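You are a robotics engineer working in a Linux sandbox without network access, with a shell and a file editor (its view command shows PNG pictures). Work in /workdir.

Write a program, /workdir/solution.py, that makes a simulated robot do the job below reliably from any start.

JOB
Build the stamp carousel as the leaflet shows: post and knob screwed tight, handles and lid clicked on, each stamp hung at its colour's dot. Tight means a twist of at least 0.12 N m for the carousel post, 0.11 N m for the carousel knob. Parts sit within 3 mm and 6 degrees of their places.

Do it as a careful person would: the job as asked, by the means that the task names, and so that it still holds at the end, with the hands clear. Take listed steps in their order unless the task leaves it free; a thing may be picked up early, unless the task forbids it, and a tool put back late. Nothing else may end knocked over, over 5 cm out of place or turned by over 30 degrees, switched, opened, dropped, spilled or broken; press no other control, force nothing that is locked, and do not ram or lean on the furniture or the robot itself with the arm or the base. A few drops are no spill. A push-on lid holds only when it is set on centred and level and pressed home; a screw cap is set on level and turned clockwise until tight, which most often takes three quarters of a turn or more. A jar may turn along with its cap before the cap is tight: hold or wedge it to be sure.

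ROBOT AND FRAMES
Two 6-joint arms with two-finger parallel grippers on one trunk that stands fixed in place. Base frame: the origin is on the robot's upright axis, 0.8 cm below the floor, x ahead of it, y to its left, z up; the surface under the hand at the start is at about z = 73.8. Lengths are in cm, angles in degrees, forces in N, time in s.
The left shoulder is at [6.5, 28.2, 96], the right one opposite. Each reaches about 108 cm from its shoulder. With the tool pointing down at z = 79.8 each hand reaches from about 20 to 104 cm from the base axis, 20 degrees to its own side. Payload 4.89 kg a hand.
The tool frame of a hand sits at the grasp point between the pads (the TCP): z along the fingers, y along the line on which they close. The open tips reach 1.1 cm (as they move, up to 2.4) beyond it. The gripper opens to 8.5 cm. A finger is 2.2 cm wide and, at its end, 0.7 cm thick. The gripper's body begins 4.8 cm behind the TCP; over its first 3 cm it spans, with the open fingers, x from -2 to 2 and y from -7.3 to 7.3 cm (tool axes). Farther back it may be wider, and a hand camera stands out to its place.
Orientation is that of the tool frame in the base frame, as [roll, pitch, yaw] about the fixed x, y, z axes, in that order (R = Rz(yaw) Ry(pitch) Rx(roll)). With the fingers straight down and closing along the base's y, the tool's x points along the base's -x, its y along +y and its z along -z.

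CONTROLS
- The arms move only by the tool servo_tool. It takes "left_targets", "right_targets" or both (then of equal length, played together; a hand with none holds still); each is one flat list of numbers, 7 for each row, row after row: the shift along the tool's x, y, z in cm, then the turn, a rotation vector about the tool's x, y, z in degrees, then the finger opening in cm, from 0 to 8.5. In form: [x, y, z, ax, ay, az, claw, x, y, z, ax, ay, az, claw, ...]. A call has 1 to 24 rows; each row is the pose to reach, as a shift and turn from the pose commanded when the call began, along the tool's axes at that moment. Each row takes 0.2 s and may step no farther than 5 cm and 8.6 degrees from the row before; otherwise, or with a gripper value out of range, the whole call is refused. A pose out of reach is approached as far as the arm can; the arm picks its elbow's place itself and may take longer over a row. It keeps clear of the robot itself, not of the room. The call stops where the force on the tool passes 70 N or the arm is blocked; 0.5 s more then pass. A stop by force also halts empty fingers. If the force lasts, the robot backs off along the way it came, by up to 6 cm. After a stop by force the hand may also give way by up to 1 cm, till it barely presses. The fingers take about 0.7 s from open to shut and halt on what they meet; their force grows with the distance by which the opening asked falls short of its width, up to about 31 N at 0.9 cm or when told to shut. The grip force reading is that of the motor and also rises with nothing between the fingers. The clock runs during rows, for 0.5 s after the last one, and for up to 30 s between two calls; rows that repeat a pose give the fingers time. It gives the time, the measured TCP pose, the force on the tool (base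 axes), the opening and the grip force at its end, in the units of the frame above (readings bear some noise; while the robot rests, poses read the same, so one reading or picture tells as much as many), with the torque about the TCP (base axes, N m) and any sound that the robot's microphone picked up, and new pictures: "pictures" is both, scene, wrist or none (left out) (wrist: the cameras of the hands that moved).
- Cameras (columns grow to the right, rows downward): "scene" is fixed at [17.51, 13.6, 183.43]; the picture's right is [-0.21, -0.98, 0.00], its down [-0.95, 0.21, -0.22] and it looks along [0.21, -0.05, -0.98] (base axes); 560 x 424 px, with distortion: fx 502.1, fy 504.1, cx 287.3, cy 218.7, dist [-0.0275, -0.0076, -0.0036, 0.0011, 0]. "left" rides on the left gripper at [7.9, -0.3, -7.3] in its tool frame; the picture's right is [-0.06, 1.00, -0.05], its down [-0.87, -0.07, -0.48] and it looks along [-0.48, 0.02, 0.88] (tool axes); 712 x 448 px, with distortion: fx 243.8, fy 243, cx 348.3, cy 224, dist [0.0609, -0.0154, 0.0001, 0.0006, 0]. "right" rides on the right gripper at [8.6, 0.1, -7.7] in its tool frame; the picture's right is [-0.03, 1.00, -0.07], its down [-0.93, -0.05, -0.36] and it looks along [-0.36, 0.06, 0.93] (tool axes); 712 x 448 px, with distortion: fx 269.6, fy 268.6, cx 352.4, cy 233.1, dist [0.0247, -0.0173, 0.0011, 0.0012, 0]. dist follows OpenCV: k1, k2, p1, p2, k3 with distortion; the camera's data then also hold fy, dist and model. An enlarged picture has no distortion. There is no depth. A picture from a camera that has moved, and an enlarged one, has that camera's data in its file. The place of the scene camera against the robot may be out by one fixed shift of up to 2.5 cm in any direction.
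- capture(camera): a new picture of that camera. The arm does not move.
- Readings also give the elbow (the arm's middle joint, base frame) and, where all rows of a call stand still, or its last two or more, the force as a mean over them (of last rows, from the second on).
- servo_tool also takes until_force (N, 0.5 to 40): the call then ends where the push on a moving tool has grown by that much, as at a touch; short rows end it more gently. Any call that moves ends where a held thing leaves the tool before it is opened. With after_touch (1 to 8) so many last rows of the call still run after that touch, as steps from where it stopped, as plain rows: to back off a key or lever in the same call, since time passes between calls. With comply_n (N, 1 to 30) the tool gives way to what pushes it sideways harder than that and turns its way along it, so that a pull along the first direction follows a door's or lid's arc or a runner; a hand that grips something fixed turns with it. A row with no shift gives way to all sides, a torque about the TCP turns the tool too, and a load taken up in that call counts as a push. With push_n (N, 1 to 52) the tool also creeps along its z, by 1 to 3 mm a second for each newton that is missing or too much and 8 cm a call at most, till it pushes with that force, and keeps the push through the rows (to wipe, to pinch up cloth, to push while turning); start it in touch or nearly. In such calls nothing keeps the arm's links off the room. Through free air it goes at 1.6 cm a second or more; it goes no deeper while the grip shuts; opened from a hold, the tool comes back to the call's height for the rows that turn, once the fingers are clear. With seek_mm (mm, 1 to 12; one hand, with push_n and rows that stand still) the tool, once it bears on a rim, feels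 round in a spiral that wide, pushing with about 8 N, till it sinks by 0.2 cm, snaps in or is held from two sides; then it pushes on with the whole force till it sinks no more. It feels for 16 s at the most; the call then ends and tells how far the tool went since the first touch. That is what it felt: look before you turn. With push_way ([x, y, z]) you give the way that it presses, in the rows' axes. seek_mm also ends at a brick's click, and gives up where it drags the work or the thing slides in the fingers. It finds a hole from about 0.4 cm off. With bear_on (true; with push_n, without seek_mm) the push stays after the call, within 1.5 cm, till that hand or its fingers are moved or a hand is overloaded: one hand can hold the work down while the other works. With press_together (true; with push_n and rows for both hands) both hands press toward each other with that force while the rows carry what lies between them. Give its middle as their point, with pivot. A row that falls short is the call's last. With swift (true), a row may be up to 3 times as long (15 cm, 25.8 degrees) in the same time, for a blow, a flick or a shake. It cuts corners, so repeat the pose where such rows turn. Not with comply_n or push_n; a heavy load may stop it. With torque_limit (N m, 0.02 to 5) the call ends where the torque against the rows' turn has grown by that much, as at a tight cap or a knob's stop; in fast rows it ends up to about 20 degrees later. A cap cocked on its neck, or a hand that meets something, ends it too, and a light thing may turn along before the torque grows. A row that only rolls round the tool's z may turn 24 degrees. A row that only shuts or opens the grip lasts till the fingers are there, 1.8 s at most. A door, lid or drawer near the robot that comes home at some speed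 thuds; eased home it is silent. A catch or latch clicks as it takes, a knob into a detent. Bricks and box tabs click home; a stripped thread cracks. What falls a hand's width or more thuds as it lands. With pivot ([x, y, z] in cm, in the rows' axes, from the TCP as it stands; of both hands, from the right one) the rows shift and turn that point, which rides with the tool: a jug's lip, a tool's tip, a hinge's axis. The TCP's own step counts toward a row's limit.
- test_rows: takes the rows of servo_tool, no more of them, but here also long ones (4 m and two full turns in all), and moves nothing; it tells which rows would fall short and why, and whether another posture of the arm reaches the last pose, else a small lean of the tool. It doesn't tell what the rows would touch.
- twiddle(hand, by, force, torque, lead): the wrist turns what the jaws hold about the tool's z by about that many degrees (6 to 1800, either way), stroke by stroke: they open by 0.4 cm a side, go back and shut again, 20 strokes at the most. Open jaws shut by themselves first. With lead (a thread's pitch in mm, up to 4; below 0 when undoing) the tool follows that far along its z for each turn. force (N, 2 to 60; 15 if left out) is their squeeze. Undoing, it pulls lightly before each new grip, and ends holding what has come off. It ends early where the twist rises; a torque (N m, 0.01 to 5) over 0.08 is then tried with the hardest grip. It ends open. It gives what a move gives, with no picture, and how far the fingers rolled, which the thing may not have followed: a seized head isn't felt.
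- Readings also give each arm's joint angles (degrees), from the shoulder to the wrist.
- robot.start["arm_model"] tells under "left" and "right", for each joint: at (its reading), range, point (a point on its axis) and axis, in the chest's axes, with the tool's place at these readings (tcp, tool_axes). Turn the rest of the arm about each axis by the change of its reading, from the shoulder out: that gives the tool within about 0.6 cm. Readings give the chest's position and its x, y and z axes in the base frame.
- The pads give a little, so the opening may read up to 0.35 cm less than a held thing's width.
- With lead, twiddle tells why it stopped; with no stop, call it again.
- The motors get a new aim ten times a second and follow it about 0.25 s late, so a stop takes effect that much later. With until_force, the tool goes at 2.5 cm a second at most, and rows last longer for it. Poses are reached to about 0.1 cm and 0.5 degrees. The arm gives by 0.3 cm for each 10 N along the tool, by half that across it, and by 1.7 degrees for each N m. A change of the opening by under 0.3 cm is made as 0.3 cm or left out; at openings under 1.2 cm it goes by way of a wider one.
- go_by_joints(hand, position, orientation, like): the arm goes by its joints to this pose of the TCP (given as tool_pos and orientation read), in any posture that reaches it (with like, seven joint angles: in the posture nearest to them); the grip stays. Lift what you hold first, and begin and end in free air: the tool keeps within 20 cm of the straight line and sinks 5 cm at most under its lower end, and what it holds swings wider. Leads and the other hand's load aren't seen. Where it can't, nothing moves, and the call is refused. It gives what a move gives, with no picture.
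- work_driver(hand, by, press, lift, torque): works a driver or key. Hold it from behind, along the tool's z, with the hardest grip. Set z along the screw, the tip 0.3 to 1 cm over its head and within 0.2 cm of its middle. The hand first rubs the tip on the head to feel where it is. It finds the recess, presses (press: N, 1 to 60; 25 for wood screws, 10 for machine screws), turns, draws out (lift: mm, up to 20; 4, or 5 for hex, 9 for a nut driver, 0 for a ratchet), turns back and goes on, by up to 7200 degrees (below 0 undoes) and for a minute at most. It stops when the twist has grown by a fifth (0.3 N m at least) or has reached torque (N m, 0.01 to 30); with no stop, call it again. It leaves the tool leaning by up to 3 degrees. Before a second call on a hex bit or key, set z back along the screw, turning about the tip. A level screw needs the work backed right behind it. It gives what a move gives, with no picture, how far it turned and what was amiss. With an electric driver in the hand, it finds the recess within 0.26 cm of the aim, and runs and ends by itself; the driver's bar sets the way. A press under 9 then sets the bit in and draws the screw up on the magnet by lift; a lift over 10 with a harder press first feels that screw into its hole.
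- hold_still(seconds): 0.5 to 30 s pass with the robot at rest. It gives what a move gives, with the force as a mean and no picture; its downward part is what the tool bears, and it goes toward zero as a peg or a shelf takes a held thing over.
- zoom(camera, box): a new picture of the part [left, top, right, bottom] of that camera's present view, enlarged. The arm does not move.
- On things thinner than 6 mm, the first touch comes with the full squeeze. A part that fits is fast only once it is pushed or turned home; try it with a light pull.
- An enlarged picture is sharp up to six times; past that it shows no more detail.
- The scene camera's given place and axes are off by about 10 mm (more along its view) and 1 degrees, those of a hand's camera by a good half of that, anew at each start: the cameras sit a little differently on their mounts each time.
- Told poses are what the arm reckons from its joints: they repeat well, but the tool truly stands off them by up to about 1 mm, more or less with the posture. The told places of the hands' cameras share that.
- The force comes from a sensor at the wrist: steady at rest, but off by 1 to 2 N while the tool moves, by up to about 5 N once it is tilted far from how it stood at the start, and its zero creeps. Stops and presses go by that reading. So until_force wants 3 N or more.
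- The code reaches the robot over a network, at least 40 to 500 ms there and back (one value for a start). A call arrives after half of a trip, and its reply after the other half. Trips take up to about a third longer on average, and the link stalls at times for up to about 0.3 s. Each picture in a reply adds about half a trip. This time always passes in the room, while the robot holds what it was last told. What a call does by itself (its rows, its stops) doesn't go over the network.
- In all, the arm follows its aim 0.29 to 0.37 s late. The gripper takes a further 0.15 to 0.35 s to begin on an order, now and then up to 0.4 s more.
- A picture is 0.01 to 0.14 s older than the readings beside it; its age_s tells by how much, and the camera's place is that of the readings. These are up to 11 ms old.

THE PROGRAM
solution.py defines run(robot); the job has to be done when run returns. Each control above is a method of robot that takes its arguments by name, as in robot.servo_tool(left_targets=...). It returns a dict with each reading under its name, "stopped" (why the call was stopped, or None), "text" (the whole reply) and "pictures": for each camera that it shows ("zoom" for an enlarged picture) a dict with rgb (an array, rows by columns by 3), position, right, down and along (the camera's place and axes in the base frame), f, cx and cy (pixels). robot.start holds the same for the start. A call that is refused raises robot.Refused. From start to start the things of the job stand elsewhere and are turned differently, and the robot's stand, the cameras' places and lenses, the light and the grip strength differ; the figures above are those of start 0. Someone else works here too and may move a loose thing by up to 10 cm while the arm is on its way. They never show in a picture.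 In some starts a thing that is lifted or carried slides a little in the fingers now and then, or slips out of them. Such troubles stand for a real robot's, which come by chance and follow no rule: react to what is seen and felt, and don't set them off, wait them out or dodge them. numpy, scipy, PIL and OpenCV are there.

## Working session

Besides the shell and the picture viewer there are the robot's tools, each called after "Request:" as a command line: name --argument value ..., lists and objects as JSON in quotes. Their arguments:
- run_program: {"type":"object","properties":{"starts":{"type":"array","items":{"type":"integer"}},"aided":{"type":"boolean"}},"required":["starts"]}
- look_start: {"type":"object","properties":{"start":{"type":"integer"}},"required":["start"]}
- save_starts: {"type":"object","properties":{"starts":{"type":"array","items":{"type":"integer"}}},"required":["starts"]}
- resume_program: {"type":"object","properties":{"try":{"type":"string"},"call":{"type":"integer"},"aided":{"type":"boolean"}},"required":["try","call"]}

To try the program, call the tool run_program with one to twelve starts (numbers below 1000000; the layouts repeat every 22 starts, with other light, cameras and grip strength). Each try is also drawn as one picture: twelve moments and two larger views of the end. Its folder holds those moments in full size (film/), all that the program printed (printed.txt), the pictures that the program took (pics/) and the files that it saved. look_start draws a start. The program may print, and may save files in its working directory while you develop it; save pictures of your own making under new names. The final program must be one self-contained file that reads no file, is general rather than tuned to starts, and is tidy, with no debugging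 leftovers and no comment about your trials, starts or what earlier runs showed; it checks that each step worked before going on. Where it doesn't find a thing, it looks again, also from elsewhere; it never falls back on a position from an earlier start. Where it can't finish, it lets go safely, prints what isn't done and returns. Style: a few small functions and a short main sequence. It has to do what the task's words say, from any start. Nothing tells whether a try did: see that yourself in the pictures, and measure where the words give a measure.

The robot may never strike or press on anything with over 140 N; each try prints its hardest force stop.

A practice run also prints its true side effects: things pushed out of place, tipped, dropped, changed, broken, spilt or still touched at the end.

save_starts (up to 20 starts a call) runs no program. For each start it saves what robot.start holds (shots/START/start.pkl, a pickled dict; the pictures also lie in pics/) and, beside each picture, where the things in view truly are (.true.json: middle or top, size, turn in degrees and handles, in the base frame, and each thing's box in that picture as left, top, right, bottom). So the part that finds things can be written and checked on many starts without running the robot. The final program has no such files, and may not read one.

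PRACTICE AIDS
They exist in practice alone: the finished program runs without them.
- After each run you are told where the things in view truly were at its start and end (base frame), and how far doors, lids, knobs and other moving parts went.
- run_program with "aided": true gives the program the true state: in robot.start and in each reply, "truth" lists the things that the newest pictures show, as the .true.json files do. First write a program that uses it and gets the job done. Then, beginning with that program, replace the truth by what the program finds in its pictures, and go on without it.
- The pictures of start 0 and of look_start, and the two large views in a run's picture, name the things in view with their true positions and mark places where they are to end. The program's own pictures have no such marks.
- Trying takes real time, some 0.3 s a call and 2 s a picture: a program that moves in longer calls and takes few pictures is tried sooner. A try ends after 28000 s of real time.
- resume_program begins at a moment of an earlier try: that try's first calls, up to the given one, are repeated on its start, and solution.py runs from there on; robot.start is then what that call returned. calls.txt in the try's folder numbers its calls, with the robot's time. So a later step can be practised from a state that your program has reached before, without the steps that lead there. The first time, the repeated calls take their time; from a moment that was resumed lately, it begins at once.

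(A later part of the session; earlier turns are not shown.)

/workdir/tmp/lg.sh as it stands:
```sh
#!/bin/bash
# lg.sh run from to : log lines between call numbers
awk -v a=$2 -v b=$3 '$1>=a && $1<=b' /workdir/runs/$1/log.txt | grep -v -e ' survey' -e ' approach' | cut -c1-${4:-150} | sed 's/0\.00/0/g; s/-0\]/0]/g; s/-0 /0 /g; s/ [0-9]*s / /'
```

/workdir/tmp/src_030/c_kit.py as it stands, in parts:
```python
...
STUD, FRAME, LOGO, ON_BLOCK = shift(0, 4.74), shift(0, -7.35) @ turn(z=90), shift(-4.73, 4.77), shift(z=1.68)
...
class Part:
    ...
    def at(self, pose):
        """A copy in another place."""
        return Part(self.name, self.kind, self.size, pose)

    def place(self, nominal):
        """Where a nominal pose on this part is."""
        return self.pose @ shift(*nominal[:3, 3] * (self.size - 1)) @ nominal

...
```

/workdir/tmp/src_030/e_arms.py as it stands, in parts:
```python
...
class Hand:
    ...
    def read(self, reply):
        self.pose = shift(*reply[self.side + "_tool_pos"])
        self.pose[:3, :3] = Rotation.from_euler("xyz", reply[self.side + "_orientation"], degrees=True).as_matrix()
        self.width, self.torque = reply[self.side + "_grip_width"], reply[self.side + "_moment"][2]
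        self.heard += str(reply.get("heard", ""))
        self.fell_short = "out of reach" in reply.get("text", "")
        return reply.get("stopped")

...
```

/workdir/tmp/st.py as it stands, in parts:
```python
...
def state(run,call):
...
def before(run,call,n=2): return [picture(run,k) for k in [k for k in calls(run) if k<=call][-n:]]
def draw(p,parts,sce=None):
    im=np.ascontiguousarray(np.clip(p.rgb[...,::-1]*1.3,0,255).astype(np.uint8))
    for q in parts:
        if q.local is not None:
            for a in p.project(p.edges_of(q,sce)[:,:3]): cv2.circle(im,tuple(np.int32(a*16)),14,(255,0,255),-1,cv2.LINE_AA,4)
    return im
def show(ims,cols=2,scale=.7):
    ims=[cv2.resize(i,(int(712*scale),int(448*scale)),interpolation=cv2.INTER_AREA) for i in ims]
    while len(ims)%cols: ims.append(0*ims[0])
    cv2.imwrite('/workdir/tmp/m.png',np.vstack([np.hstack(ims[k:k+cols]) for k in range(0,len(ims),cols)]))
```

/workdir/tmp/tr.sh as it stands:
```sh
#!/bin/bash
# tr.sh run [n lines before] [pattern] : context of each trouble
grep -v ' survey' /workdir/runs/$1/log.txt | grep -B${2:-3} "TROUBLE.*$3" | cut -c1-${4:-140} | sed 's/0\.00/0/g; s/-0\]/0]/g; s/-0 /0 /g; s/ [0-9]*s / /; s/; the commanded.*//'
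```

```bash
cd /workdir && tmp/tr.sh 031_start76 8 pad | cut -c1-200 | head -70; echo ------; tmp/tr.sh 031_start80 8 disc | cut -c1-200 | head -40
```

```text
887 confirm pad 0.70 [0 0.03 0] 0.15
888 approach [-0.05 -0.06 0.05] [0 -0.10 0.25]
889 approach [-0.02 0.05 -0.07] [0.20 0.30 -0.25]
890 approach [0.08 0.01 0.03] [0 -0.10 -0.25]
891 confirm pad 0.50 [0.02 -0.01 0] 0.06
892 grip 7.13 7.13
893 in hand pad 0.47 [-0.05 -0.01 0.03] -0.19 ERR[-0.07 -0.01 0.02] t0
896 !! thud stopped in row 24 (left hand): the held thing left the tool
896 TROUBLE the pad slipped from the fingers 
902 find pad 0.32 [80.87 -4.29 73.64] 0.34 moved [0.85 -0.08 0.49] ERR[0.67 -0.39 -1.36] t3
902 seated? pad 0.77 -1.09 0.01
902 TROUBLE there is no way to take hold of the pad 
--
932 slide 0 [0.01 0 -0.01] [-0.01 0 0.02]
933 confirm base 0.63 [0.05 -0.03 0] 0.03
934 approach [-0.03 -0.04 0.28] [0 0 0.20]
935 approach [-0.05 -0.04 0.02] [0 0 0.20]
936 approach [0.10 -0.01 -0.07] [0 0 -0.30]
937 touch pad [0.09 -0.06 0.05] [0.11 -0.05 0.31]
943 find pad 0.69 [80.16 -3.75 75.08] 4.17 moved [0.22 -0.32 4.08] ERR[-0.04 -0.05 0.08] t5
943 seated? pad 0.05 0.27 4.20
943 TROUBLE the pad does not sit as it should 
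------
221 approach [0.09 -0.04 -0.05] [0.20 0 -0.20]
222 approach [-0.07 0.01 -0.02] [0.20 0 -0.20]
223 approach [-0.05 0 0.07] [-0.40 0.30 0.30]
224 touch disc [0.01 0 -3.02] [0.01 3.02 0.47]
225 !! None stopped in row 6 (left hand): it sank and bears again, or is held from two sides
226 touch disc [0.03 0 -0.15] [0.03 0.15 0.33]
232 find disc 0.56 [45.82 13.98 83.64] 0.19 moved [0.05 0.01 8.10] ERR[0.02 -0.02 0.04] t0
232 seated? disc 0.14 0.13 7.74
232 TROUBLE the disc does not sit as it should 
```

```bash
cd /workdir && cat src/g_work.py
```

```text
# ---------------------------------------------------------------- moving a part

Move = namedtuple("Move", "cost part hand width gap grasp goal")
Load = namedtuple("Load", "part width origin")
HOVER, EASY = shift(z=-4.5), 6.0


def grasps_of(part):
    """The ways to take hold of a part as it lies: the grips, and the tool's poses on the part."""
    found = []
    for grip in part.kind.grips:
        leans = [turn(y=angle) for angle in range(0, 360, 15)] @ shift(z=1 - fingertip(grip.width * part.size))
        grasps = (shift(z=grip.height * part.size) @ np.array(grip.axes)[:, None] @ leans).reshape(-1, 4, 4)
        _, closing, pointing = (part.pose @ grasps)[:, 2, :3].T
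        found += [(grip, grasp) for grasp in grasps[(np.abs(closing) < 0.6) & (pointing < -0.4)]]
    return [grip for grip, _ in found], np.array([grasp for _, grasp in found])


def shallower(grasp, part, grip, scenery):
    """A grasp drawn back until the fingertips clear the sill, the floor and whatever the part stands on."""
    width = grip.width * part.size
    tips = np.array([(x, way * (opening / 2 + y), fingertip(opening)) for x, way, y, opening in
                     itertools.product((-1.1, 1.1), (-1, 1), (0, 0.8), (width, min(width + 1, OPEN)))])

    def drawn_back(grasp, up, depth):
        way = up @ grasp[:3, :3] * [1, 0, 1]
        return grasp @ shift(*way * max(depth + 0.18, 0) / max(way @ way, 0.1))

    grasp = drawn_back(grasp, UP, grip.sill * part.size - apply(grasp, tips)[:, 2].min())
    tips = apply(part.pose @ grasp, tips)
    ground = np.maximum(scenery.floor(tips), part.skin[:, 2].min())
    return drawn_back(grasp, part.pose[2, :3], (ground - tips[:, 2]).max())


def hold_cost(hand, part, grip, grasp, gap, scenery, way=()):
    """How poor a hold is for being shallow or cramped; infinite if it cannot be had."""
    width = grip.width * part.size
    x, _, z = apply(inv(grasp), grip.height * part.size * UP)
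    bite, balls = min(1.1 - abs(x), fingertip(width) - z), hand.gripper_balls(min(width + gap, OPEN))
    if bite < 0 or np.any(part.kind.tree.query(apply(grasp, balls[:, :3]) / part.size)[0] < balls[:, 3] + 0.05):
        return np.inf
    tool = part.pose @ grasp
    poses = [tool @ shift(z=-back) for back in (0, 2, 4.5)] + [shift(*offset) @ tool for offset in way]
    room = scenery.clearance(hand.balls(poses, balls)).min()
    brush = 0.7 - scenery.from_shirt(apply(tool, balls[:, :3])).min()
    return np.maximum([0.6 - bite, 0.5 - room, brush], 0) @ [2, 6, 2] if room > 0.08 else np.inf


def plan(bench, part, goals, way=(0.6 * UP,), slant=60):
    """The best way for one hand to take a part to one of the goals, or None."""
    scenery, (grips, grasps) = bench.scenery(part), grasps_of(part)
    if not grips or not goals:
        return None
    starts, ends = part.pose @ grasps, np.array([goal.pose for goal in goals]) @ grasps[:, None]
    stations = [starts[:, None], shift(z=1) @ starts[:, None] @ HOVER, ends, shift(*way[0] + 1.5 * UP) @ ends]
    costs = np.array([sum(hand.strain(poses).reshape(poses.shape[:2]) for poses in [*stations, ends @ HOVER]) * 0.4
                      + 0.4 * (hand is not bench.busy) for hand in bench.hands])
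    slants = tilt_of(ends @ DOWN)
    costs += np.where(slants < slant + 1, (slants / slant) ** 2, np.inf)
    costs += norm((ends - starts[:, None])[..., :3, 0], axis=-1) / 10
    costs += np.array([[part.kind.grips.index(grip) + bench.random.uniform(0, 0.1)] for grip in grips])
    for cost, hand in zip(costs, bench.hands):
        failures = sum(stride(starts, pose, 1)[:, None] < 5 for pose in hand.tried)
        cost += np.where(failures > 2, np.inf, failures ** 2)

    @cache
    def picking(h, g, gap):
        grasp = shallower(grasps[g], part, grips[g], scenery)
        return grasp, hold_cost(bench.hands[h], part, grips[g], grasp, gap, scenery)

    for gap in (1.1, 0.55):
        least, best, trials = np.inf, None, 0
        for h, g, k in zip(*np.unravel_index(np.argsort(costs, None), costs.shape)):
            if costs[h, g, k] >= least or trials > (40 if best else 1200):
                break
            grasp, cost = picking(h, g, gap)
            if costs[h, g, k] + cost < least:
                grasp, trials = shallower(grasp, goals[k], grips[g], scenery), trials + 1
                cost += costs[h, g, k] + hold_cost(bench.hands[h], goals[k], grips[g], grasp, gap, scenery, way)
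                if cost < least:
                    best = Move(least := cost, part, bench.hands[h], grips[g].width * part.size, gap, grasp, goals[k])
        if best:
            debug("plan", part.name, best.hand.side, least, trials, best.width, gap, best.hand.posture([part.pose @ best.grasp, best.goal.pose @ best.grasp]).round().tolist())  #DEBUG
            return best
    return None


def free_places(bench, part, attitude):
    """Goals for a part in an attitude, at the roomiest spots of the mat that both hands reach with ease."""
    scenery, spots = bench.scenery(part), lattice(bench.mat.pose, 14, 38, 2).reshape(-1, 3)
    room = np.minimum(scenery.distance(spots, 12), scenery.inside_mat(spots) + 3) - part.kind.radius
    room = np.minimum(room, norm(spots - bench.base.place(STUD)[:3, 3], axis=1) - 11)
    merit = np.minimum(room, 6) - 100 * (room < 3.5) - norm(spots[:, :2] - [55, 0], axis=1) / 6
    goals = []
    while len(goals) < 48 and merit.max() > -50:
        spot = spots[merit.argmax()]
        goals += [part.at(resting(part, spot, yaw @ attitude)) for yaw in ALL_ROUND[::2]]
        merit[norm(spots - spot, axis=1) < 7] = -100
    return goals


def stagings(bench, part):
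    """Moves that put a part down in the open, the most upright first; their cost counts in standing it up later."""
    upright = free_places(bench, part, LEVEL)
    if move := plan(bench, part, upright):
        yield move
    for rest in [rest for rest in part.kind.rests[1:] if tilt_of(rest) < tilt_of(part.pose) + 30]:
        attitudes = part.alike(rest)[::1 if part.kind.period else 3]
        goals = [goal for attitude in attitudes for goal in free_places(bench, part, attitude)]
        while move := plan(bench, part, goals):
            sequel = plan(bench, move.goal, upright)
            yield move._replace(cost=max(move.cost, sequel.cost if sequel else 50) + 1)
            goals = [goal for goal in goals if np.dot(goal.off(move.goal.pose), [10, 0, 1]) > 40]


def staging(bench, part):
    """The first such move that is easy, or else the best of a dozen, or None."""
    moves = []
    for move in itertools.islice(stagings(bench, part), 12):
        moves.append(move)
        if move.cost < EASY:
            break
    return min(moves, key=first, default=None)


def confirm(bench, hand, part):
    """Makes sure, if it can be seen from where the hand is, that a part is still in its place; gives its exact pose."""
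    seen, scenery = part.at(part.pose), bench.scenery(part)
    picture = hand.photo(part.centre, 2 * part.kind.radius + 3)
    if len(picture.edges_of(part, scenery)) < 0.4 * len(part.kind.edges(apply(inv(part.frame), picture.eye))):
        debug("confirm", part.name, "hidden")  #DEBUG
        return part.pose
    score = fit(seen, [picture], scenery, FLAT)
    debug("confirm", part.name, score, (seen.centre - part.centre) @ hand.pose[:3, :3], seen.off(part.pose)[2])  #DEBUG
    aside, _, angle = seen.off(part.pose)
    if score < 0.6 * part.kind.convincing or aside > 0.3 or angle > 8:
        raise Trouble(f"the {part.name} has moved")
    return seen.pose


def in_hand(bench, hand, depths=(0,), least=0.1):
    """How clearly and where in the tool frame the held part is seen; it may have sunk by about any of the depths."""
    part = hand.load.part
    picture, scenery = hand.photo(part.centre, 2 * part.kind.radius + 2), bench.scenery(part)
    down = -unit(UP - hand.pose[2, 1] * hand.pose[:3, 1])
    guesses = [part.at(shift(*depth * down) @ part.pose) for depth in depths]
    scores = [fit(guess, [picture], scenery, SLIDING, axes=hand.pose) for guess in guesses]
    score, seen = likeliest(zip(scores, guesses), 1.4)
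    debug("in hand", part.name, score, (seen.centre - part.centre) @ hand.pose[:3, :3], turn_of(inv(hand.pose) @ seen.pose @ inv(part.local))[1], truth(part))  #DEBUG
    if score < least:
        raise Trouble(f"the {part.name} does not lie in the fingers as it should")
    return score, inv(hand.pose) @ seen.pose


def note_slide(bench, hand, score, before):
    """Looks whether the held part has slid in the fingers, and if so corrects its place in them."""
    part, slide = hand.load.part, in_hand(bench, hand, (0, 0.4, 0.8), score / 3)[1] @ inv(before)
    skin = part.at(before).skin
    shown = norm(np.cross(apply(slide, skin) - skin, unit(skin - hand.mount[:3, 3])), axis=1).max()
    debug("slide", shown, (slide @ part.local - part.local)[:3] @ [*part.kind.centre, 1], turn_of(slide))  #DEBUG
    if shown > 0.11:
        part.local = slide @ part.local


def pick(bench, move):
    """Takes hold of a part; gives its pose in the fingers as the camera sees it."""
    hand, part = move.hand, move.part
    hand.claw = min(move.width + move.gap, OPEN)
    hand.tried.append(part.pose @ move.grasp)
    bench.travel(hand, part.pose @ move.grasp @ HOVER @ shift(z=-3 * (part.kind is POST)))
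    part.pose = confirm(bench, hand, part)
    hand.approach(part.pose @ move.grasp)
    part.pose = confirm(bench, hand, part)
    hand.grip(0)
    debug("grip", hand.width, move.width)  #DEBUG
    if abs(hand.width - move.width) > 0.35:
        raise Trouble(f"the fingers did not close on the {part.name} as they should")
    hand.load = Load(part.fix_on(hand), hand.width, hand.pose)
    part.local = shift(*(part.local - inv(move.grasp))[:3] @ [*part.kind.centre, 1] * [1, 0, 1]) @ inv(move.grasp)
    return in_hand(bench, hand)


def carry(bench, move, way):
    """Picks a part up and brings it along the way, offsets from its goal, to where it is to be lowered."""
    hand, part = move.hand, move.part
    at_first = pick(bench, move)
    if part.off(move.goal.pose)[0] < 1.5 and move.goal.host:
        way = way[-1:]
    else:
        hand.trail = [shift(z=1) @ hand.trail[0], shift(z=1) @ hand.pose]
        hand.back_out()
        bench.travel(hand, shift(*way[0] + 1.5 * UP) @ move.goal.pose @ inv(part.local))
    note_slide(bench, hand, *at_first)
    if host := move.goal.host:
        pose = confirm(bench, hand, host)
        host.pose = pose if host.kind in BLOCKS.values() else host.pose
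    for offset in way:
        hand.approach(shift(*offset) @ move.goal.pose @ inv(part.local))


def let_go(hand, gap=1.1):
    if hand.load:
        hand.load.part.fix_on(None)
    hand.load = None
    hand.grip(hand.width + gap)
    hand.trail = [hand.pose @ shift(z=-7.5)]
    hand.back_out()


def set_aside(bench, move):
    carry(bench, move, [0.6 * UP])
    move.hand.feel(shift(z=-1) @ move.hand.pose, 3.0)
    let_go(move.hand)


def recover(bench):
    """After trouble: takes the hand out of where it is, and puts back what it still holds."""
    hand = bench.busy
    hand.call("hold_still", seconds=1)
    load = hand.load
    if load and hand.width < 0.5:
        hand.load, centre = None, load.part.fix_on(None).centre
        load.part.pose = resting(load.part, np.append(centre[:2], bench.mat.pose[2, 3]), load.part.pose)
    elif load:
        hand.load = load._replace(width=hand.width)
        hand.back_out()
        bench.travel(hand, shift(z=4) @ load.origin)
        hand.feel(shift(z=-0.3) @ load.origin)
        let_go(hand)
    elif hand.claw == 0:
        hand.grip(hand.width + 1.1)
    hand.back_out()


# ---------------------------------------------------------------- the job

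ORDER = "green", "red", "blue", "orange", "purple", "yellow"
Seat = namedtuple("Seat", "host pose way proud slant", defaults=[0.0, 30])
Seat.__doc__ = """A part's nominal pose on its host, the way in as offsets in the host's frame, how far the part
stands proud until it is screwed or pressed home, and how far the tool may slant while setting it on."""


def is_seated(part, seat, proud=0.0):
    """Whether a part is in its seat; a round one at the right height is centred by its post or peg."""
    aside, up, angle = part.off(seat.host.place(seat.pose))
    debug("seated?", part.name, aside, up, angle)  #DEBUG
    centred = aside < (0.45 if isinstance(part.kind.solids[0], Round) else 0.23)
    return centred and -0.25 < up < proud + 0.25 and angle < 4.5


def is_near(part, seat):
    """Whether a part is at least half in its seat."""
    return norm(part.off(seat.host.place(seat.pose))[:2]) < 1.2 and tilt_of(part.pose) < 15


def way_in(seat):
    return np.array(seat.way) @ seat.host.frame[:3, :3].T


def plan_seating(bench, part, seat):
    pose = seat.host.place(seat.pose)
    goals = [part.at(alike).fix_on(seat.host) for alike in part.alike(pose)]
    if part.off(pose)[0] < 1.5:
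        goals = [min(goals, key=lambda goal: norm(goal.pose - part.pose))]
    return plan(bench, part, goals, way_in(seat), seat.slant)


def insert(bench, move, seat, force):
    """Carries a part to its seat, feels it in, presses it with a force if one is given, and lets go."""
    hand, part, foot = move.hand, move.part, apply(seat.host.frame, seat.pose[:3, 3] * [1, 1, 0])
    bench.locate(seat.host, hand, (seat.host.centre + foot) / 2)
    carry(bench, move, way_in(seat))
    for width in (2, 4, None):
        if not hand.feel(shift(z=-part.off(move.goal.pose)[1] - 0.7) @ hand.pose):
            raise Trouble(f"the {part.name} misses its place")
        debug("touch", part.name, (part.centre - move.goal.centre) @ hand.pose[:3, :3], part.off(move.goal.pose))  #DEBUG
        if part.off(move.goal.pose)[1] < seat.proud + 0.22:
            break
        if not width:
            raise Trouble(f"the {part.name} does not go into its place")
        hand.push(6, seek_mm=width)
    if force and not bench.clicked():
        hand.push(force)
    let_go(hand, move.gap)


def set_on(bench, part, seat, force=0):
    """Brings a part to its seat, putting it down on the way for a better hold if need be; False if it was there."""
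    for bearable in (EASY, 9, 15, 30, 60):
        bench.locate(part.fix_on(None))
        if is_near(part, seat) and not is_seated(part, seat, seat.proud):
            inspect(bench, part, seat.host)
        if is_seated(part.fix_on(None), seat, seat.proud):
            return False
        move = plan_seating(bench, part, seat)
        detour = None if move and move.cost < bearable or is_near(part, seat) else staging(bench, part)
        if detour and (not move or detour.cost < move.cost - 1):
            set_aside(bench, detour)
        elif move:
            if move.hand is not bench.busy:
                bench.locate(part, move.hand)
                move = plan_seating(bench, part, seat) or move
            insert(bench, move, seat, force)
            return True
        else:
            break
    bench.left.tried, bench.right.tried = [], []
    raise Trouble(f"there is no way to take hold of the {part.name}")


def inspect(bench, part, host):
    """Finds a part and its host in the same pictures; from then on it counts as belonging to the host."""
    pictures, seen = bench.look(part, min(2 * part.kind.radius + 7, 19)), host.at(host.pose)
    if not bench.find(part.fix_on(None), pictures):
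        raise Trouble(f"the {part.name} is not in its place")
    if fit(seen, pictures, bench.scenery(host), UPRIGHT if host.kind is DISC else FLAT) > 0.28:
        host.pose = seen.pose
    part.fix_on(host)


def check(bench, part, seat):
    inspect(bench, part, seat.host)
    if not is_seated(part, seat):
        raise Trouble(f"the {part.fix_on(None).name} does not sit as it should")


def downward(point):
    """The tool poses that point straight down at a point."""
    return shift(*point) @ ALL_ROUND @ DOWN


def from_above(bench, point, claw, rise):
    """Brings the better placed hand, pointing straight down, so far above a point; gives it and its pose there."""
    scenery, options = bench.scenery(), []
    for hand, pose in itertools.product(bench.hands, downward(point)):
        balls = hand.gripper_balls(claw)
        room = scenery.clearance(hand.balls([pose], balls[balls[:, 3] >= 1]))[0]
        options.append((3 * room - hand.strain(pose)[0] - 2 * (hand is not bench.busy), (hand, pose)))
    for hand, pose in ranked(options, -np.inf):
        with suppress(NoWay):
            hand.claw = claw
            bench.travel(hand, shift(z=rise) @ pose)
            return hand, pose
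    raise NoWay("no hand gets there from above")


def reach_round(bench, part):
    """Puts the open fingers round a part from above; gives the hand."""
    grip = part.kind.grips[0]
    width = grip.width * part.size
    middle = part.pose[:3, 3] + (max(grip.height - 1.1, grip.sill + 0.3) * part.size + fingertip(width)) * UP
    hand, pose = from_above(bench, middle, width + 1.1, 7.5)
    hand.approach(pose)
    return hand


def twist(hand, angle, torque):
    """Grips what is between the fingers, turns it slowly clockwise and lets go; gives the torque that was met."""
    hand.grip(0)
    at_rest, steps = hand.torque, np.linspace(0, angle, 24)
    stopped = hand.servo([hand.pose @ turn(z=step) for step in steps], torque_limit=torque)
    met = torque if stopped else abs(hand.torque - at_rest)
    debug("twist", angle, at_rest, hand.torque, hand.width)  #DEBUG
    let_go(hand)
    return met


def screw_tight(bench, part, lead, tight):
    """Turns a part down on its thread, and makes sure that it stands a good deal more than the torque for tight."""
    hand = reach_round(bench, part)
    for _ in range(3):
        if hand.call("twiddle", hand=hand.side, by=1100, force=20, torque=1.3 * tight, lead=lead):
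            break
    if twist(hand, 23, 1.55 * tight) < 1.15 * tight:
        raise Trouble(f"the {part.name} did not come tight")


def press_home(bench, part):
    """Presses on the top of a part with the shut fingers, harder and harder until it clicks."""
    hand, pose = from_above(bench, np.append(part.centre[:2], part.skin[:, 2].max() + fingertip(0)), 0, 2)
    confirm(bench, hand, part)
    hand.feel(shift(z=-0.5) @ pose)
    for force in (14, 22, 32, 42, 52):
        if not bench.clicked():
            hand.push(force)
    if hand.fell_short:
        raise Trouble(f"the {hand.side} arm cannot press there")
    hand.back_out()


def put_on(bench, name, host, *seating):
    part, seat = bench[name], Seat(bench[host], *seating)
    if set_on(bench, part, seat):
        check(bench, part, seat)
    part.fix_on(seat.host)


def screw_on(bench, name, host, *seating, lead, tight):
    part, seat = bench[name], Seat(bench[host], *seating)
    set_on(bench, part, seat)
    screw_tight(bench, part, lead, tight)
    check(bench, part, seat)


def click_on(bench, part, seat):
    if not bench.clicked():
        set_on(bench, part, seat, force=13)
    if not bench.clicked():
        press_home(bench, part)


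def make_room(bench):
    """Moves away the loose parts that would be hard to get at once the disc hangs over them."""
    def too_near(part):
        return part.local is not None and norm((part.centre - bench.base.place(STUD)[:3, 3])[:2]) < 11

    for part in [part for part in bench.parts if part.kind.grips and part.kind not in (POST, BEARING, DISC)]:
        if too_near(part):
            bench.locate(part)
            if too_near(part) and (move := staging(bench, part)):
                set_aside(bench, move)


def square_disc(bench):
    """Turns the disc until its red dot points to the pad's frame, as in the leaflet."""
    disc = bench["disc"]
    for _ in range(4):
        inspect(bench, disc, bench.base)
        angle = turn_of(inv(bench.base.place(ON_BEARING)) @ disc.pose)[2]
        debug("disc yaw", angle)  #DEBUG
        if abs(angle) < 3:
            return
        twist(reach_round(bench, disc), angle, 0.07)
        disc.pose = disc.pose @ turn(z=-angle)


def stand_level(bench, block):
    """Sees that a block stands level and firm, with room about it for its handle to be pressed on."""
    for _ in range(4):
        bench.locate(block)
        scenery = bench.scenery(block, *[handle for handle in [bench["handle"]] if stands_on(handle, block)])
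        edge, room = scenery.inside_mat(block.centre), scenery.distance(block.centre + np.outer([2, 5, 8], UP), 4).min()
        strain = min(hand.strain(downward(block.centre + 8 * UP)).min() for hand in bench.hands)
        if tilt_of(block.pose) < 3 and (edge > 1.5 or edge < -2.4) and room > 2.5 and strain < 0.6:
            return
        if not (move := staging(bench, block)):
            break
        set_aside(bench, move)
    raise Trouble(f"the {block.name} block cannot be stood level")


def stands_on(handle, block):
    return handle.local is not None and norm(handle.off(block.place(ON_BLOCK))[:2]) < 1


def next_handle(bench, seat):
    """Puts first among the handles one that can be taken, if possible straight to the seat."""
    handles = [part for part in bench.parts if part.kind is HANDLE and part.local is not None]
    handles.sort(key=lambda handle: handle.off(seat.host.pose)[0] + tilt_of(handle.pose) / 6)
    tests = (lambda handle: is_seated(handle, seat, seat.proud) or plan_seating(bench, handle, seat),
             lambda handle: staging(bench, handle))
    chosen = next((handle for test in tests for handle in handles if test(handle)), bench["handle"])
    chosen.pose, bench["handle"].pose = bench["handle"].pose, chosen.pose


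def make_stamp(bench, block):
    handle, seat = bench["handle"], Seat(block, ON_BLOCK, [1.3 * UP], 0.17, 50)
    if not bench.clicked():
        stand_level(bench, block)
        next_handle(bench, seat)
    click_on(bench, handle, seat)
    if not bench.clicked():
        check(bench, handle, seat)
    bench.parts.remove(handle)
    block.kind = STAMPS[block.name]


def hang_stamp(bench, colour):
    """Makes a stamp and hangs it up; one that is not to be found is taken to have come apart."""
    stamp, slot = bench[colour], DOTS[colour] @ IN_SLOT
    if stamp.kind is BLOCKS[colour]:
        make_stamp(bench, stamp)
    try:
        put_on(bench, colour, "disc", slot, apply(DOTS[colour], [(4.5, 0, 0.6), (0, 0, 0.6)]))
    except Lost:
        if stamp.local is None:
            stamp.kind = BLOCKS[colour]
            bench.start_afresh()
            bench.parts.append(Part("handle", HANDLE, stamp.size, bench["disc"].place(slot @ ON_BLOCK)))
        raise


def close_lid(bench):
    lid, seat = bench["lid"], Seat(bench["pad"], shift(z=1.22), [1.2 * UP], 0.2)
    click_on(bench, lid, seat)
    check(bench, lid, seat)


def look_over(bench):
    """Puts right whatever has shifted since it was put on."""
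    square_disc(bench)
    for colour in ORDER:
        hang_stamp(bench, colour)


def persist(bench, step, tries=8):
    """Does a step, trying again after trouble; tells whether it got done."""
    bench.start_afresh()
    for _ in range(tries):
        try:
            step(bench)
            return True
        except MISHAPS as trouble:
            print("Trouble:", trouble)
            debug("TROUBLE", trouble, "" if isinstance(trouble, Trouble) else _tb.format_exc())  #DEBUG
        for _ in range(3):
            with suppress(*MISHAPS):
                recover(bench)
                break
    return False


STEPS = {
    "finding the parts": Bench.get_ready,
    "making room": make_room,
    "post": lambda bench: screw_on(bench, "post", "base", STUD, [2 * UP], 0.5, 45, lead=1.2, tight=0.12),
    "bearing": lambda bench: put_on(bench, "bearing", "base", STUD @ shift(z=6.35), [5.3 * UP]),
    "disc": lambda bench: put_on(bench, "disc", "base", ON_BEARING, [4.4 * UP]),
    "collar": lambda bench: put_on(bench, "collar", "disc", shift(z=1.83), [2.6 * UP]),
    "knob": lambda bench: screw_on(bench, "knob", "disc", shift(z=2.85), [1.7 * UP], 0.55, lead=1.0, tight=0.11),
    "turning the disc": square_disc,
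    **{f"{colour} stamp": partial(hang_stamp, colour=colour) for colour in ORDER},
    "ink pad": lambda bench: put_on(bench, "pad", "base", FRAME, [UP]),
    "lid": close_lid,
    "last look": look_over,
}


def run(robot):
    bench, undone = Bench(robot), list(STEPS)
    while undone and persist(bench, STEPS[undone[0]]):
        debug("DONE", undone[0])  #DEBUG
        undone.pop(0)
    if bench.parts:
        persist(bench, Bench.park)
    print("Not done: " + ", ".join(undone) if undone else "The carousel is built.")
```

```bash
cd /workdir && tmp/lg.sh 031_start76 896 1060 | cut -c1-170 | grep -v approach | head -70; echo -----; tmp/lg.sh 031_start80 195 290 | cut -c1-170 | grep -v approach | head -50; ls runs/031_start76
```

```text
896 !! thud stopped in row 24 (left hand): the held thing left the tool; the commanded pose is now the measured one  []
896 TROUBLE the pad slipped from the fingers 
902 find pad 0.32 [80.87 -4.29 73.64] 0.34 moved [0.85 -0.08 0.49] ERR[0.67 -0.39 -1.36] t3
902 seated? pad 0.77 -1.09 0.01
902 TROUBLE there is no way to take hold of the pad 
908 find pad 0.43 [80.61 -4.25 73.85] 1.18 moved [0.25 -0.20 1.19] ERR[0.41 -0.35 -1.15] t3
908 seated? pad 0.56 -0.90 0.09
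912 find pad 0.40 [80.16 -4.26 73.89] 2.46 moved [0.45 -0.06 2.50] ERR[-0.04 -0.36 -1.11] t3
912 seated? pad 0.47 -0.84 0.20
912 plan pad right 4.53 3 7.13 1.10 [[18, 72, 75, 0, 0, 73.0], [18, 72, 76, 0, 0, 72.0]]
919 find pad 0.36 [80.12 -4.01 74.37] 3.49 moved [0.27 -0.48 3.49] ERR[-0.08 -0.11 -0.63] t3
919 levelled 0.32 [80.10 -4.09 74.39] ERR[-0.10 -0.19 -0.61] t3
919 plan pad right 2.36 1 7.13 1.10 [[18, 72, 76, 0, 0, 72.0], [18, 72, 76, 0, 0, 72.0]]
923 find base 0.70 [80.15 3.46 73.97] 0.32 moved [0.06 -0.06 0.32] 
925 confirm pad 0.24 [0.05 -0.16 0] 0.49
929 confirm pad 0.21 [0.03 -0.07 0] 0.39
930 grip 7.16 7.13
931 in hand pad 0.24 [0.34 -0.07 -0.35] 2.52 ERR[-0.01 -0.31 -0.63] t2
932 in hand pad 0.23 [0.34 -0.08 -0.35] 2.51 ERR[-0.01 -0.31 -0.63] t2
932 slide 0 [0.01 0 -0.01] [-0.01 0 0.02]
933 confirm base 0.63 [0.05 -0.03 0] 0.03
937 touch pad [0.09 -0.06 0.05] [0.11 -0.05 0.31]
943 find pad 0.69 [80.16 -3.75 75.08] 4.17 moved [0.22 -0.32 4.08] ERR[-0.04 -0.05 0.08] t5
943 seated? pad 0.05 0.27 4.20
943 TROUBLE the pad does not sit as it should 
948 find pad 0.56 [80.20 -3.74 75.04] 4.24 moved [0.04 0.04 0.20] ERR[0 -0.04 0.04] t5
948 seated? pad 0.09 0.23 4.28
948 seated? pad 0.09 0.23 4.28
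948 DONE ink pad
954 find lid 0.81 [61.88 38.28 73.19] 1.32 moved [0.01 -0.13 1.66] 
954 seated? lid 45.91 -2.62 54.69
954 plan lid left 1.85 5 7.31 1.10 [[10, 44, 74, 0, -0, 26.0], [-24, 77, 77, 2, 4, 115.0]]
958 find pad 0.65 [80.20 -3.77 75.03] 4.36 moved [0.03 0.01 0.15] ERR[0 -0.07 0.03] t5
961 confirm lid 0.85 [0.03 0.03 0] 0.02
964 confirm lid 0.80 [-0.03 0 0] 0.14
965 grip 7.28 7.31
966 in hand lid 0.83 [-0.07 0 0.11] -0.06 
971 in hand lid 0.64 [-0.04 0 0.03] -1.41 
971 slide 0.10 [0.03 -0.01 -0.08] [-0.01 -1.35 0.01]
972 confirm pad 0.65 [-0.02 0.03 0] 0.02
974 touch lid [0.06 0 -0.21] [0.08 0.20 0.23]
980 confirm lid 0.78 [0.01 0.03 0] 0.33
983 !! snap None 22 []
988 find lid 0.89 [80.26 -3.95 75.82] 4.35 moved [0.03 0.16 0.64] 
988 levelled 0.76 [80.24 -3.96 75.92] 
988 seated? lid 0.14 0.10 4.40
988 DONE lid
992 find disc 0.64 [80.17 8.13 82.12] 0.20 moved [0.16 0.01 0.23] ERR[-0.03 -0.07 0.02] t0
992 disc yaw -0.89
996 find green 0.41 [80.20 13.50 80.33] 0.34 moved [0.02 -0.03 0.39] ERR[0.01 -0.01 0.01] t0
996 seated? green 0.06 0 0.50
996 seated? green 0.06 0 0.50
1000 find red 0.55 [80.08 2.88 80.31] 0.24 moved [0.03 0 0.30] ERR[-0.02 -0.01 -0.01] t0
1000 seated? red 0.09 -0.01 0.03
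1000 seated? red 0.09 -0.01 0.03
1004 find blue 0.49 [75.58 10.88 80.36] 0.27 moved [0.02 -0.05 1.17] ERR[-0.01 -0.03 0.04] t0
1004 seated? blue 0 0.03 2.39
1004 seated? blue 0 0.03 2.39
1008 find orange 0.61 [84.78 5.37 80.32] 0.23 moved [0.03 -0.01 87.50] ERR[-0.03 -0.03 0] t0
1008 seated? orange 0.04 -0.01 2.83
1008 seated? orange 0.04 -0.01 2.83
1012 find purple 0.51 [75.57 5.60 80.34] 0.32 moved [0.04 -0.01 1.62] ERR[-0.01 0 0.02] t0
1012 seated? purple 0.11 0.01 1.41
1012 seated? purple 0.11 0.01 1.41
1016 find yellow 0.49 [84.89 10.81 80.32] 0.43 moved [0.02 0 0.44] ERR[-0.01 -0.01 0] t0
1016 seated? yellow 0.10 -0.01 2.62
1016 seated? yellow 0.10 -0.01 2.62
1016 DONE last look
1018 END real 4004 s cpu 510 s pics 343
-----
197 find bearing 0.66 [45.74 14.00 82.11] 0.48 moved [0.01 0.05 0.35] ERR[0.04 0 0.01] t0
197 seated? bearing 0.10 -0.03 0
197 DONE bearing
201 find disc 0.59 [49.48 44.15 74.59] 0.16 moved [0.02 0.03 0.20] ERR[-0.02 0.05 -0.01] t0
201 seated? disc 30.30 -8.99 130.33
201 plan disc left 0.35 1 3.14 1.10 [[21, 31, 77, -0, 0, 37.0], [-19, 37, 86, 0, 0, -54.0]]
205 find base 0.65 [45.97 9.02 75.00] 0.33 moved [0.08 0.03 0.35] 
208 confirm disc 0.70 [0.03 -0.02 0] 0.04
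212 confirm disc 0.53 [-0.01 -0.02 0] 0.01
213 grip 3.12 3.14
214 in hand disc 0.54 [-0.06 -0.02 -0.01] -0.28 ERR[-0.05 0 -0.07] t0
219 in hand disc 0.24 [-0.08 -0.01 0] -0.22 ERR[0.02 0.15 0.01] t0
219 slide 0.03 [-0.01 0 0.02] [0.03 0.06 -0.19]
220 confirm base hidden
224 touch disc [0.01 0 -3.02] [0.01 3.02 0.47]
225 !! None stopped in row 6 (left hand): it sank and bears again, or is held from two sides; the commanded pose is now th 6 [[0, 0.04, -2.83]]
226 touch disc [0.03 0 -0.15] [0.03 0.15 0.33]
232 find disc 0.56 [45.82 13.98 83.64] 0.19 moved [0.05 0.01 8.10] ERR[0.02 -0.02 0.04] t0
232 seated? disc 0.14 0.13 7.74
232 TROUBLE the disc does not sit as it should 
237 find disc 0.54 [45.82 13.99 83.63] 0.12 moved [0.01 0.01 0.12] ERR[0.02 -0.01 0.03] t0
237 seated? disc 0.14 0.12 7.76
241 find disc 0.55 [45.82 13.98 83.63] 0.18 moved [0.01 -0.01 0.18] ERR[0.02 -0.02 0.03] t0
241 seated? disc 0.07 0.13 7.81
241 plan disc left 0.04 1 3.14 1.10 [[-19, 37, 86, -0, 0, -16.0], [-19, 37, 86, 0, 0, -24.0]]
245 find base 0.67 [45.99 8.94 74.98] 0.37 moved [0.11 -0.02 0.37] 
247 confirm disc 0.63 [0.02 -0.01 0] 0.04
250 confirm disc 0.58 [0.01 -0.01 0] 0.05
251 grip 3.08 3.14
252 in hand disc 0.56 [-0.01 -0.02 -0.03] 0.05 ERR[0.08 0.09 -0.01] t0
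253 in hand disc 0.57 [-0.01 -0.02 -0.03] 0.05 ERR[0.08 0.09 -0.01] t0
253 slide 0 [0 0 0] [0 0 0]
254 confirm base hidden
258 touch disc [0.03 0.06 -0.09] [0.07 0.09 0.44]
264 find disc 0.52 [45.81 13.99 83.65] 0.22 moved [0.01 -0.04 0.47] ERR[0.01 -0.01 0.05] t0
264 seated? disc 0.10 0.14 0.22
264 DONE disc
268 find collar 0.74 [43.43 30.84 74.06] 0.10 moved [0.03 -0.04 0.32] ERR[0.03 0.04 -0.04] t0
268 seated? collar 17.02 -11.02 0
268 plan collar left 1.20 41 2.35 1.10 [[3, 27, 76, 0, -0, -4.0], [-19, 37, 87, -0, 0, 6.0]]
272 find disc 0.66 [45.80 13.99 83.61] 0.22 moved [0.01 0.04 0.23] ERR[0 -0.01 0.01] t0
274 confirm collar 0.67 [0.02 0.01 0] 0
278 confirm collar 0.39 [-0.01 0 0] 0
279 grip 2.28 2.35
280 in hand collar 0.28 [-0.02 -0.01 -0.05] 0.10 ERR[-0.02 0.06 -0.08] t0
284 in hand collar 0.26 [-0.04 -0.01 -0.02] -0.28 ERR[-0.01 -0.01 0.03] t1
284 slide 0.01 [-0.02 0 0.03] [0 -0.37 0]
285 confirm disc 0.62 [-0.03 0 0] 0
289 touch collar [0.04 -0.04 -0.62] [0.05 0.62 0.32]
290 !! None stopped in row 6 (left hand): it sank and bears again, or is held from two sides; the commanded pose is now th 6 [[-0.03, 0.08, 0.01]
calls.txt
film
film.png
log.txt
pics
printed.txt
solution.py
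states.pkl
```

View /workdir/runs/031_start76/film.png

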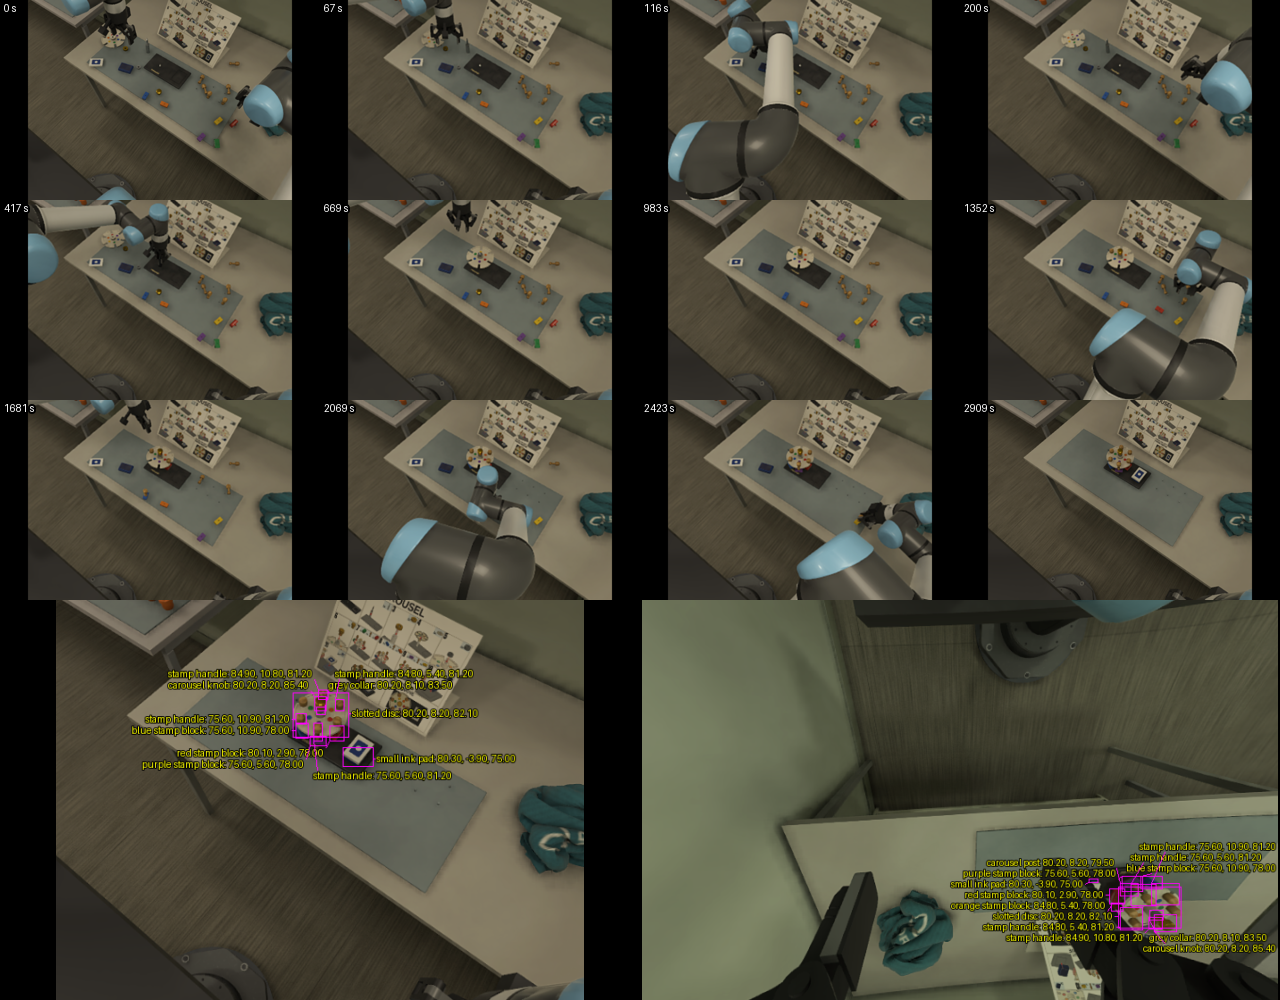

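```bash
cd /workdir && cat tmp/debug_tail.py; cat tmp/st.py; for r in runs/031_start*; do echo $r $(grep "seated? pad" $r/log.txt | tail -1 | cut -c1-60) '|' $(grep "seated? lid" $r/log.txt | tail -1| cut -c1-60); done; ls runs/031_start76/pics | tail -40 | tr '\n' ' '
```

```text
import time as _time, traceback as _tb
_S = dict(call=0, t=0, truth={}, t0=_time.time(), pics=0)
def _fmt(a):
    if isinstance(a, (float, np.floating)): return '%.2f' % a
    if isinstance(a, (np.ndarray, tuple)): return '[' + ' '.join(_fmt(x) for x in a) + ']'
    return str(a).replace('.0,', ',')
def debug(*a):
    with open('log.txt', 'a') as f: f.write('%d %ds ' % (_S['call'], _S['t']) + ' '.join(_fmt(x) for x in a) + '\n')
def truth(part):
    T = [t for t in _S['truth'] if part.name in t['name'].split()]
    if not T: return ''
    c = apply(part.frame, [0, 0, 1.17]) if part.name in DOTS else part.centre
    t = min(T, key=lambda t: norm(c - t['centre']))
    return 'ERR' + _fmt(c - t['centre']) + ' t%d' % t['tilt']
import pickle as _pk
_init = Bench.__init__
def _i(self, robot): _init(self, robot); _S['bench'] = self
Bench.__init__ = _i
_states = {}
def _dump():
    b = _S['bench']; f32 = lambda a: None if a is None else np.float32(a)
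    _states[_S['call']] = dict(mat=(b.mat.size, b.mat.local), busy=b.busy.side, truth=[(t['name'], t['centre'], t.get('tilt'), t.get('turn', t.get('yaw'))) for t in _S['truth']],
        hands=[(h.mount, h.told_mount, h.mat_hue, h.pose, h.width, h.claw) for h in b.hands],
        parts=[(p.name, p.kind in STAMPS.values(), p.size, None if p.local is None else f32(p.pose), getattr(p.host, 'name', None), (p.kind.solids[0].half, p.kind.solids[0].at) if p.name == 'unseen' else None) for p in b.parts])
_run = run
def run(robot):
    def wrap(name):
        f = getattr(robot, name)
        def g(**k):
            _S['call'] += 1; r = f(**k); _S['t'] = r.get('time', _S['t']); _S['pics'] += name == 'zoom'
            if r.get('truth'): _S['truth'] = r['truth']
            if r.get('heard') or (r.get('stopped') and 'as was asked' not in r['stopped']): debug('!!', r.get('heard'), str(r.get('stopped'))[:110], k.get('push_n', ''), [v for q, v in r.items() if 'went since' in q or 'rolled' in q])
            if name == 'zoom': _dump()
            return r
        setattr(robot, name, g)
    for n in ('servo_tool', 'zoom', 'twiddle', 'hold_still'): wrap(n)
    _S['truth'] = robot.start.get('truth', [])
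    try: _run(robot)
    except Exception: debug(_tb.format_exc()); raise
    finally:
        _dump(); _states['start'] = {k: v for k, v in robot.start.items() if k != 'truth'}; _pk.dump(_states, open('states.pkl', 'wb'))
        debug('END real %d s cpu %d s pics %d' % (_time.time() - _S['t0'], _time.process_time(), _S['pics']))
"""offline replay: b=state(run,call); p=picture(run,call,b); show(list of (picture,parts))"""
import pickle,sys,glob,time,types,json,os
exec(''.join(open(f).read() for f in sorted(glob.glob('/workdir/src/*.py'))))
np.set_printoptions(suppress=True,linewidth=200,precision=2)
def _fmt(a):
    if isinstance(a,(float,np.floating)): return '%.2f'%a
    return str(a).replace('.0,',',')
VERBOSE=[1]
def debug(*a):
    if VERBOSE[0]: print(' '.join(map(_fmt,a)))
def truth(p): return ''
@cache
def states(run): return pickle.load(open(f'/workdir/runs/{run}/states.pkl','rb'))
def calls(run): return [k for k in states(run) if k!='start']
def state(run,call):
    call=max(k for k in calls(run) if k<=call); S=states(run)[call]
    b=Bench(types.SimpleNamespace(start=states(run)['start'])); b.mat.size,b.mat.local=S['mat']; b.call=call; b.truth=S['truth']
    for h,v in zip(b.hands,S['hands']): h.mount,h.told_mount,h.mat_hue,h.pose,h.width,h.claw=v
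    b.busy=getattr(b,S['busy']); K=dict(KIT,base=BASE,leaflet=STAND)
    for name,stamp,size,pose,host,box in S['parts']:
        kind=Kind([Box(2*box[0][0],2*box[0][1],-box[0][2],box[0][2],at=box[1])]) if box else STAMPS[name] if stamp else K[name]
        if pose is not None: pose=shift(*pose[:3,3])@turn(*turn_of(np.float64(pose)))
        b.parts.append(Part(name,kind,size,pose))
    b.base=b['base']
    for p,q in zip(b.parts,S['parts']):
        if q[4]: p.fix_on(b[q[4]])
    return b
def picture(run,call,b=None,dist=24):
    s=state(run,call); assert s.call==call,s.call
    f=sorted(glob.glob(f'/workdir/runs/{run}/pics/*zoom.png'),key=lambda f:int(os.path.basename(f).split('_')[0]))[calls(run).index(call)][:-4]; J=json.load(open(f+'.json')); J['rgb']=cv2.imread(f+'.png')[...,::-1]
    return Picture(J,s.busy,dist)
def before(run,call,n=2): return [picture(run,k) for k in [k for k in calls(run) if k<=call][-n:]]
def draw(p,parts,sce=None):
    im=np.ascontiguousarray(np.clip(p.rgb[...,::-1]*1.3,0,255).astype(np.uint8))
    for q in parts:
        if q.local is not None:
            for a in p.project(p.edges_of(q,sce)[:,:3]): cv2.circle(im,tuple(np.int32(a*16)),14,(255,0,255),-1,cv2.LINE_AA,4)
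    return im
def show(ims,cols=2,scale=.7):
    ims=[cv2.resize(i,(int(712*scale),int(448*scale)),interpolation=cv2.INTER_AREA) for i in ims]
    while len(ims)%cols: ims.append(0*ims[0])
    cv2.imwrite('/workdir/tmp/m.png',np.vstack([np.hstack(ims[k:k+cols]) for k in range(0,len(ims),cols)]))
runs/031_start61 800 2499s seated? pad 0.11 0.08 0.33 | 840 2617s seated? lid 0.03 0.09 0.21
runs/031_start62 811 2517s seated? pad 0.09 0.19 0.94 | 851 2633s seated? lid 0.10 0.03 0.62
runs/031_start64 829 2498s seated? pad 0.02 0.05 0.40 | 870 2615s seated? lid 0.05 -0.01 0.45
runs/031_start66 820 2512s seated? pad 0.07 0.05 0.31 | 880 2675s seated? lid 0.07 0.03 0.20
runs/031_start67 885 2744s seated? pad 0.08 0.10 0.88 | 925 2862s seated? lid 0.05 0.02 0.61
runs/031_start68 855 2606s seated? pad 0.04 0.06 0.41 | 897 2728s seated? lid 0.04 -0.01 0.13
runs/031_start70 771 2423s seated? pad 0.03 0.04 0.14 | 812 2542s seated? lid 0.08 0.09 0.14
runs/031_start74 811 2269s seated? pad 0.05 0.01 0.16 | 843 2362s seated? lid 0.15 0.13 0.02
runs/031_start76 948 2680s seated? pad 0.09 0.23 4.28 | 988 2798s seated? lid 0.14 0.10 4.40
runs/031_start77 839 2334s seated? pad 0.04 0.04 0.21 | 876 2433s seated? lid 0.08 0.03 0.05
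runs/031_start80 921 2996s seated? pad 0.08 0.01 0.13 | 963 3122s seated? lid 0.11 0.08 0.03
runs/031_start82 792 2419s seated? pad 0.11 -0.03 0.62 | 837 2545s seated? lid 0.10 0.02 0.77
943_zoom.json 943_zoom.png 945_zoom.json 945_zoom.png 948_zoom.json 948_zoom.png 952_zoom.json 952_zoom.png 954_zoom.json 954_zoom.png 961_zoom.json 961_zoom.png 963_zoom.json 963_zoom.png 968_zoom.json 968_zoom.png 970_zoom.json 970_zoom.png 972_zoom.json 972_zoom.png 974_zoom.json 974_zoom.png 979_zoom.json 979_zoom.png 981_zoom.json 981_zoom.png 983_zoom.json 983_zoom.png 985_zoom.json 985_zoom.png 987_zoom.json 987_zoom.png 991_zoom.json 991_zoom.png 993_zoom.json 993_zoom.png 994_zoom.json 994_zoom.png 995_zoom.json 995_zoom.png 
```

```bash
cd /workdir && cat > tmp/q.py <<'E'
exec(open('tmp/st.py').read())
run='031_start76'
ims=[]
for c in (902,919,948,988):
    b=state(run,c+3)
    for p in before(run,c): ims.append(draw(p,[]))
    print(c,[ (t[0],t[1],t[2],t[3]) for t in state(run,c).truth if 'pad' in t[0] or 'lid' in t[0]])
b=state(run,2000); print([ (t[0],t[1],t[2],t[3]) for t in b.truth if 'pad' in t[0] or 'lid' in t[0]], b.base.place(FRAME)[:3,3], b['pad'].at(b.base.place(FRAME)).centre)
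show(ims,2,.7)
E
python3 tmp/q.py
```

```text
902 [('small ink pad', [80.2, -3.9, 75.0], 3, 89.0)]
919 [('small ink pad', [80.2, -3.9, 75.0], 3, 89.0)]
948 [('small ink pad', [80.2, -3.7, 75.0], 5, 91.0)]
988 [('small ink pad', [80.3, -3.9, 75.0], 4, 90.0)]
[('small ink pad', [80.3, -3.9, 75.0], 4, 90.0)] [80.18 -3.83 73.91] [80.18 -3.83 74.81]
```

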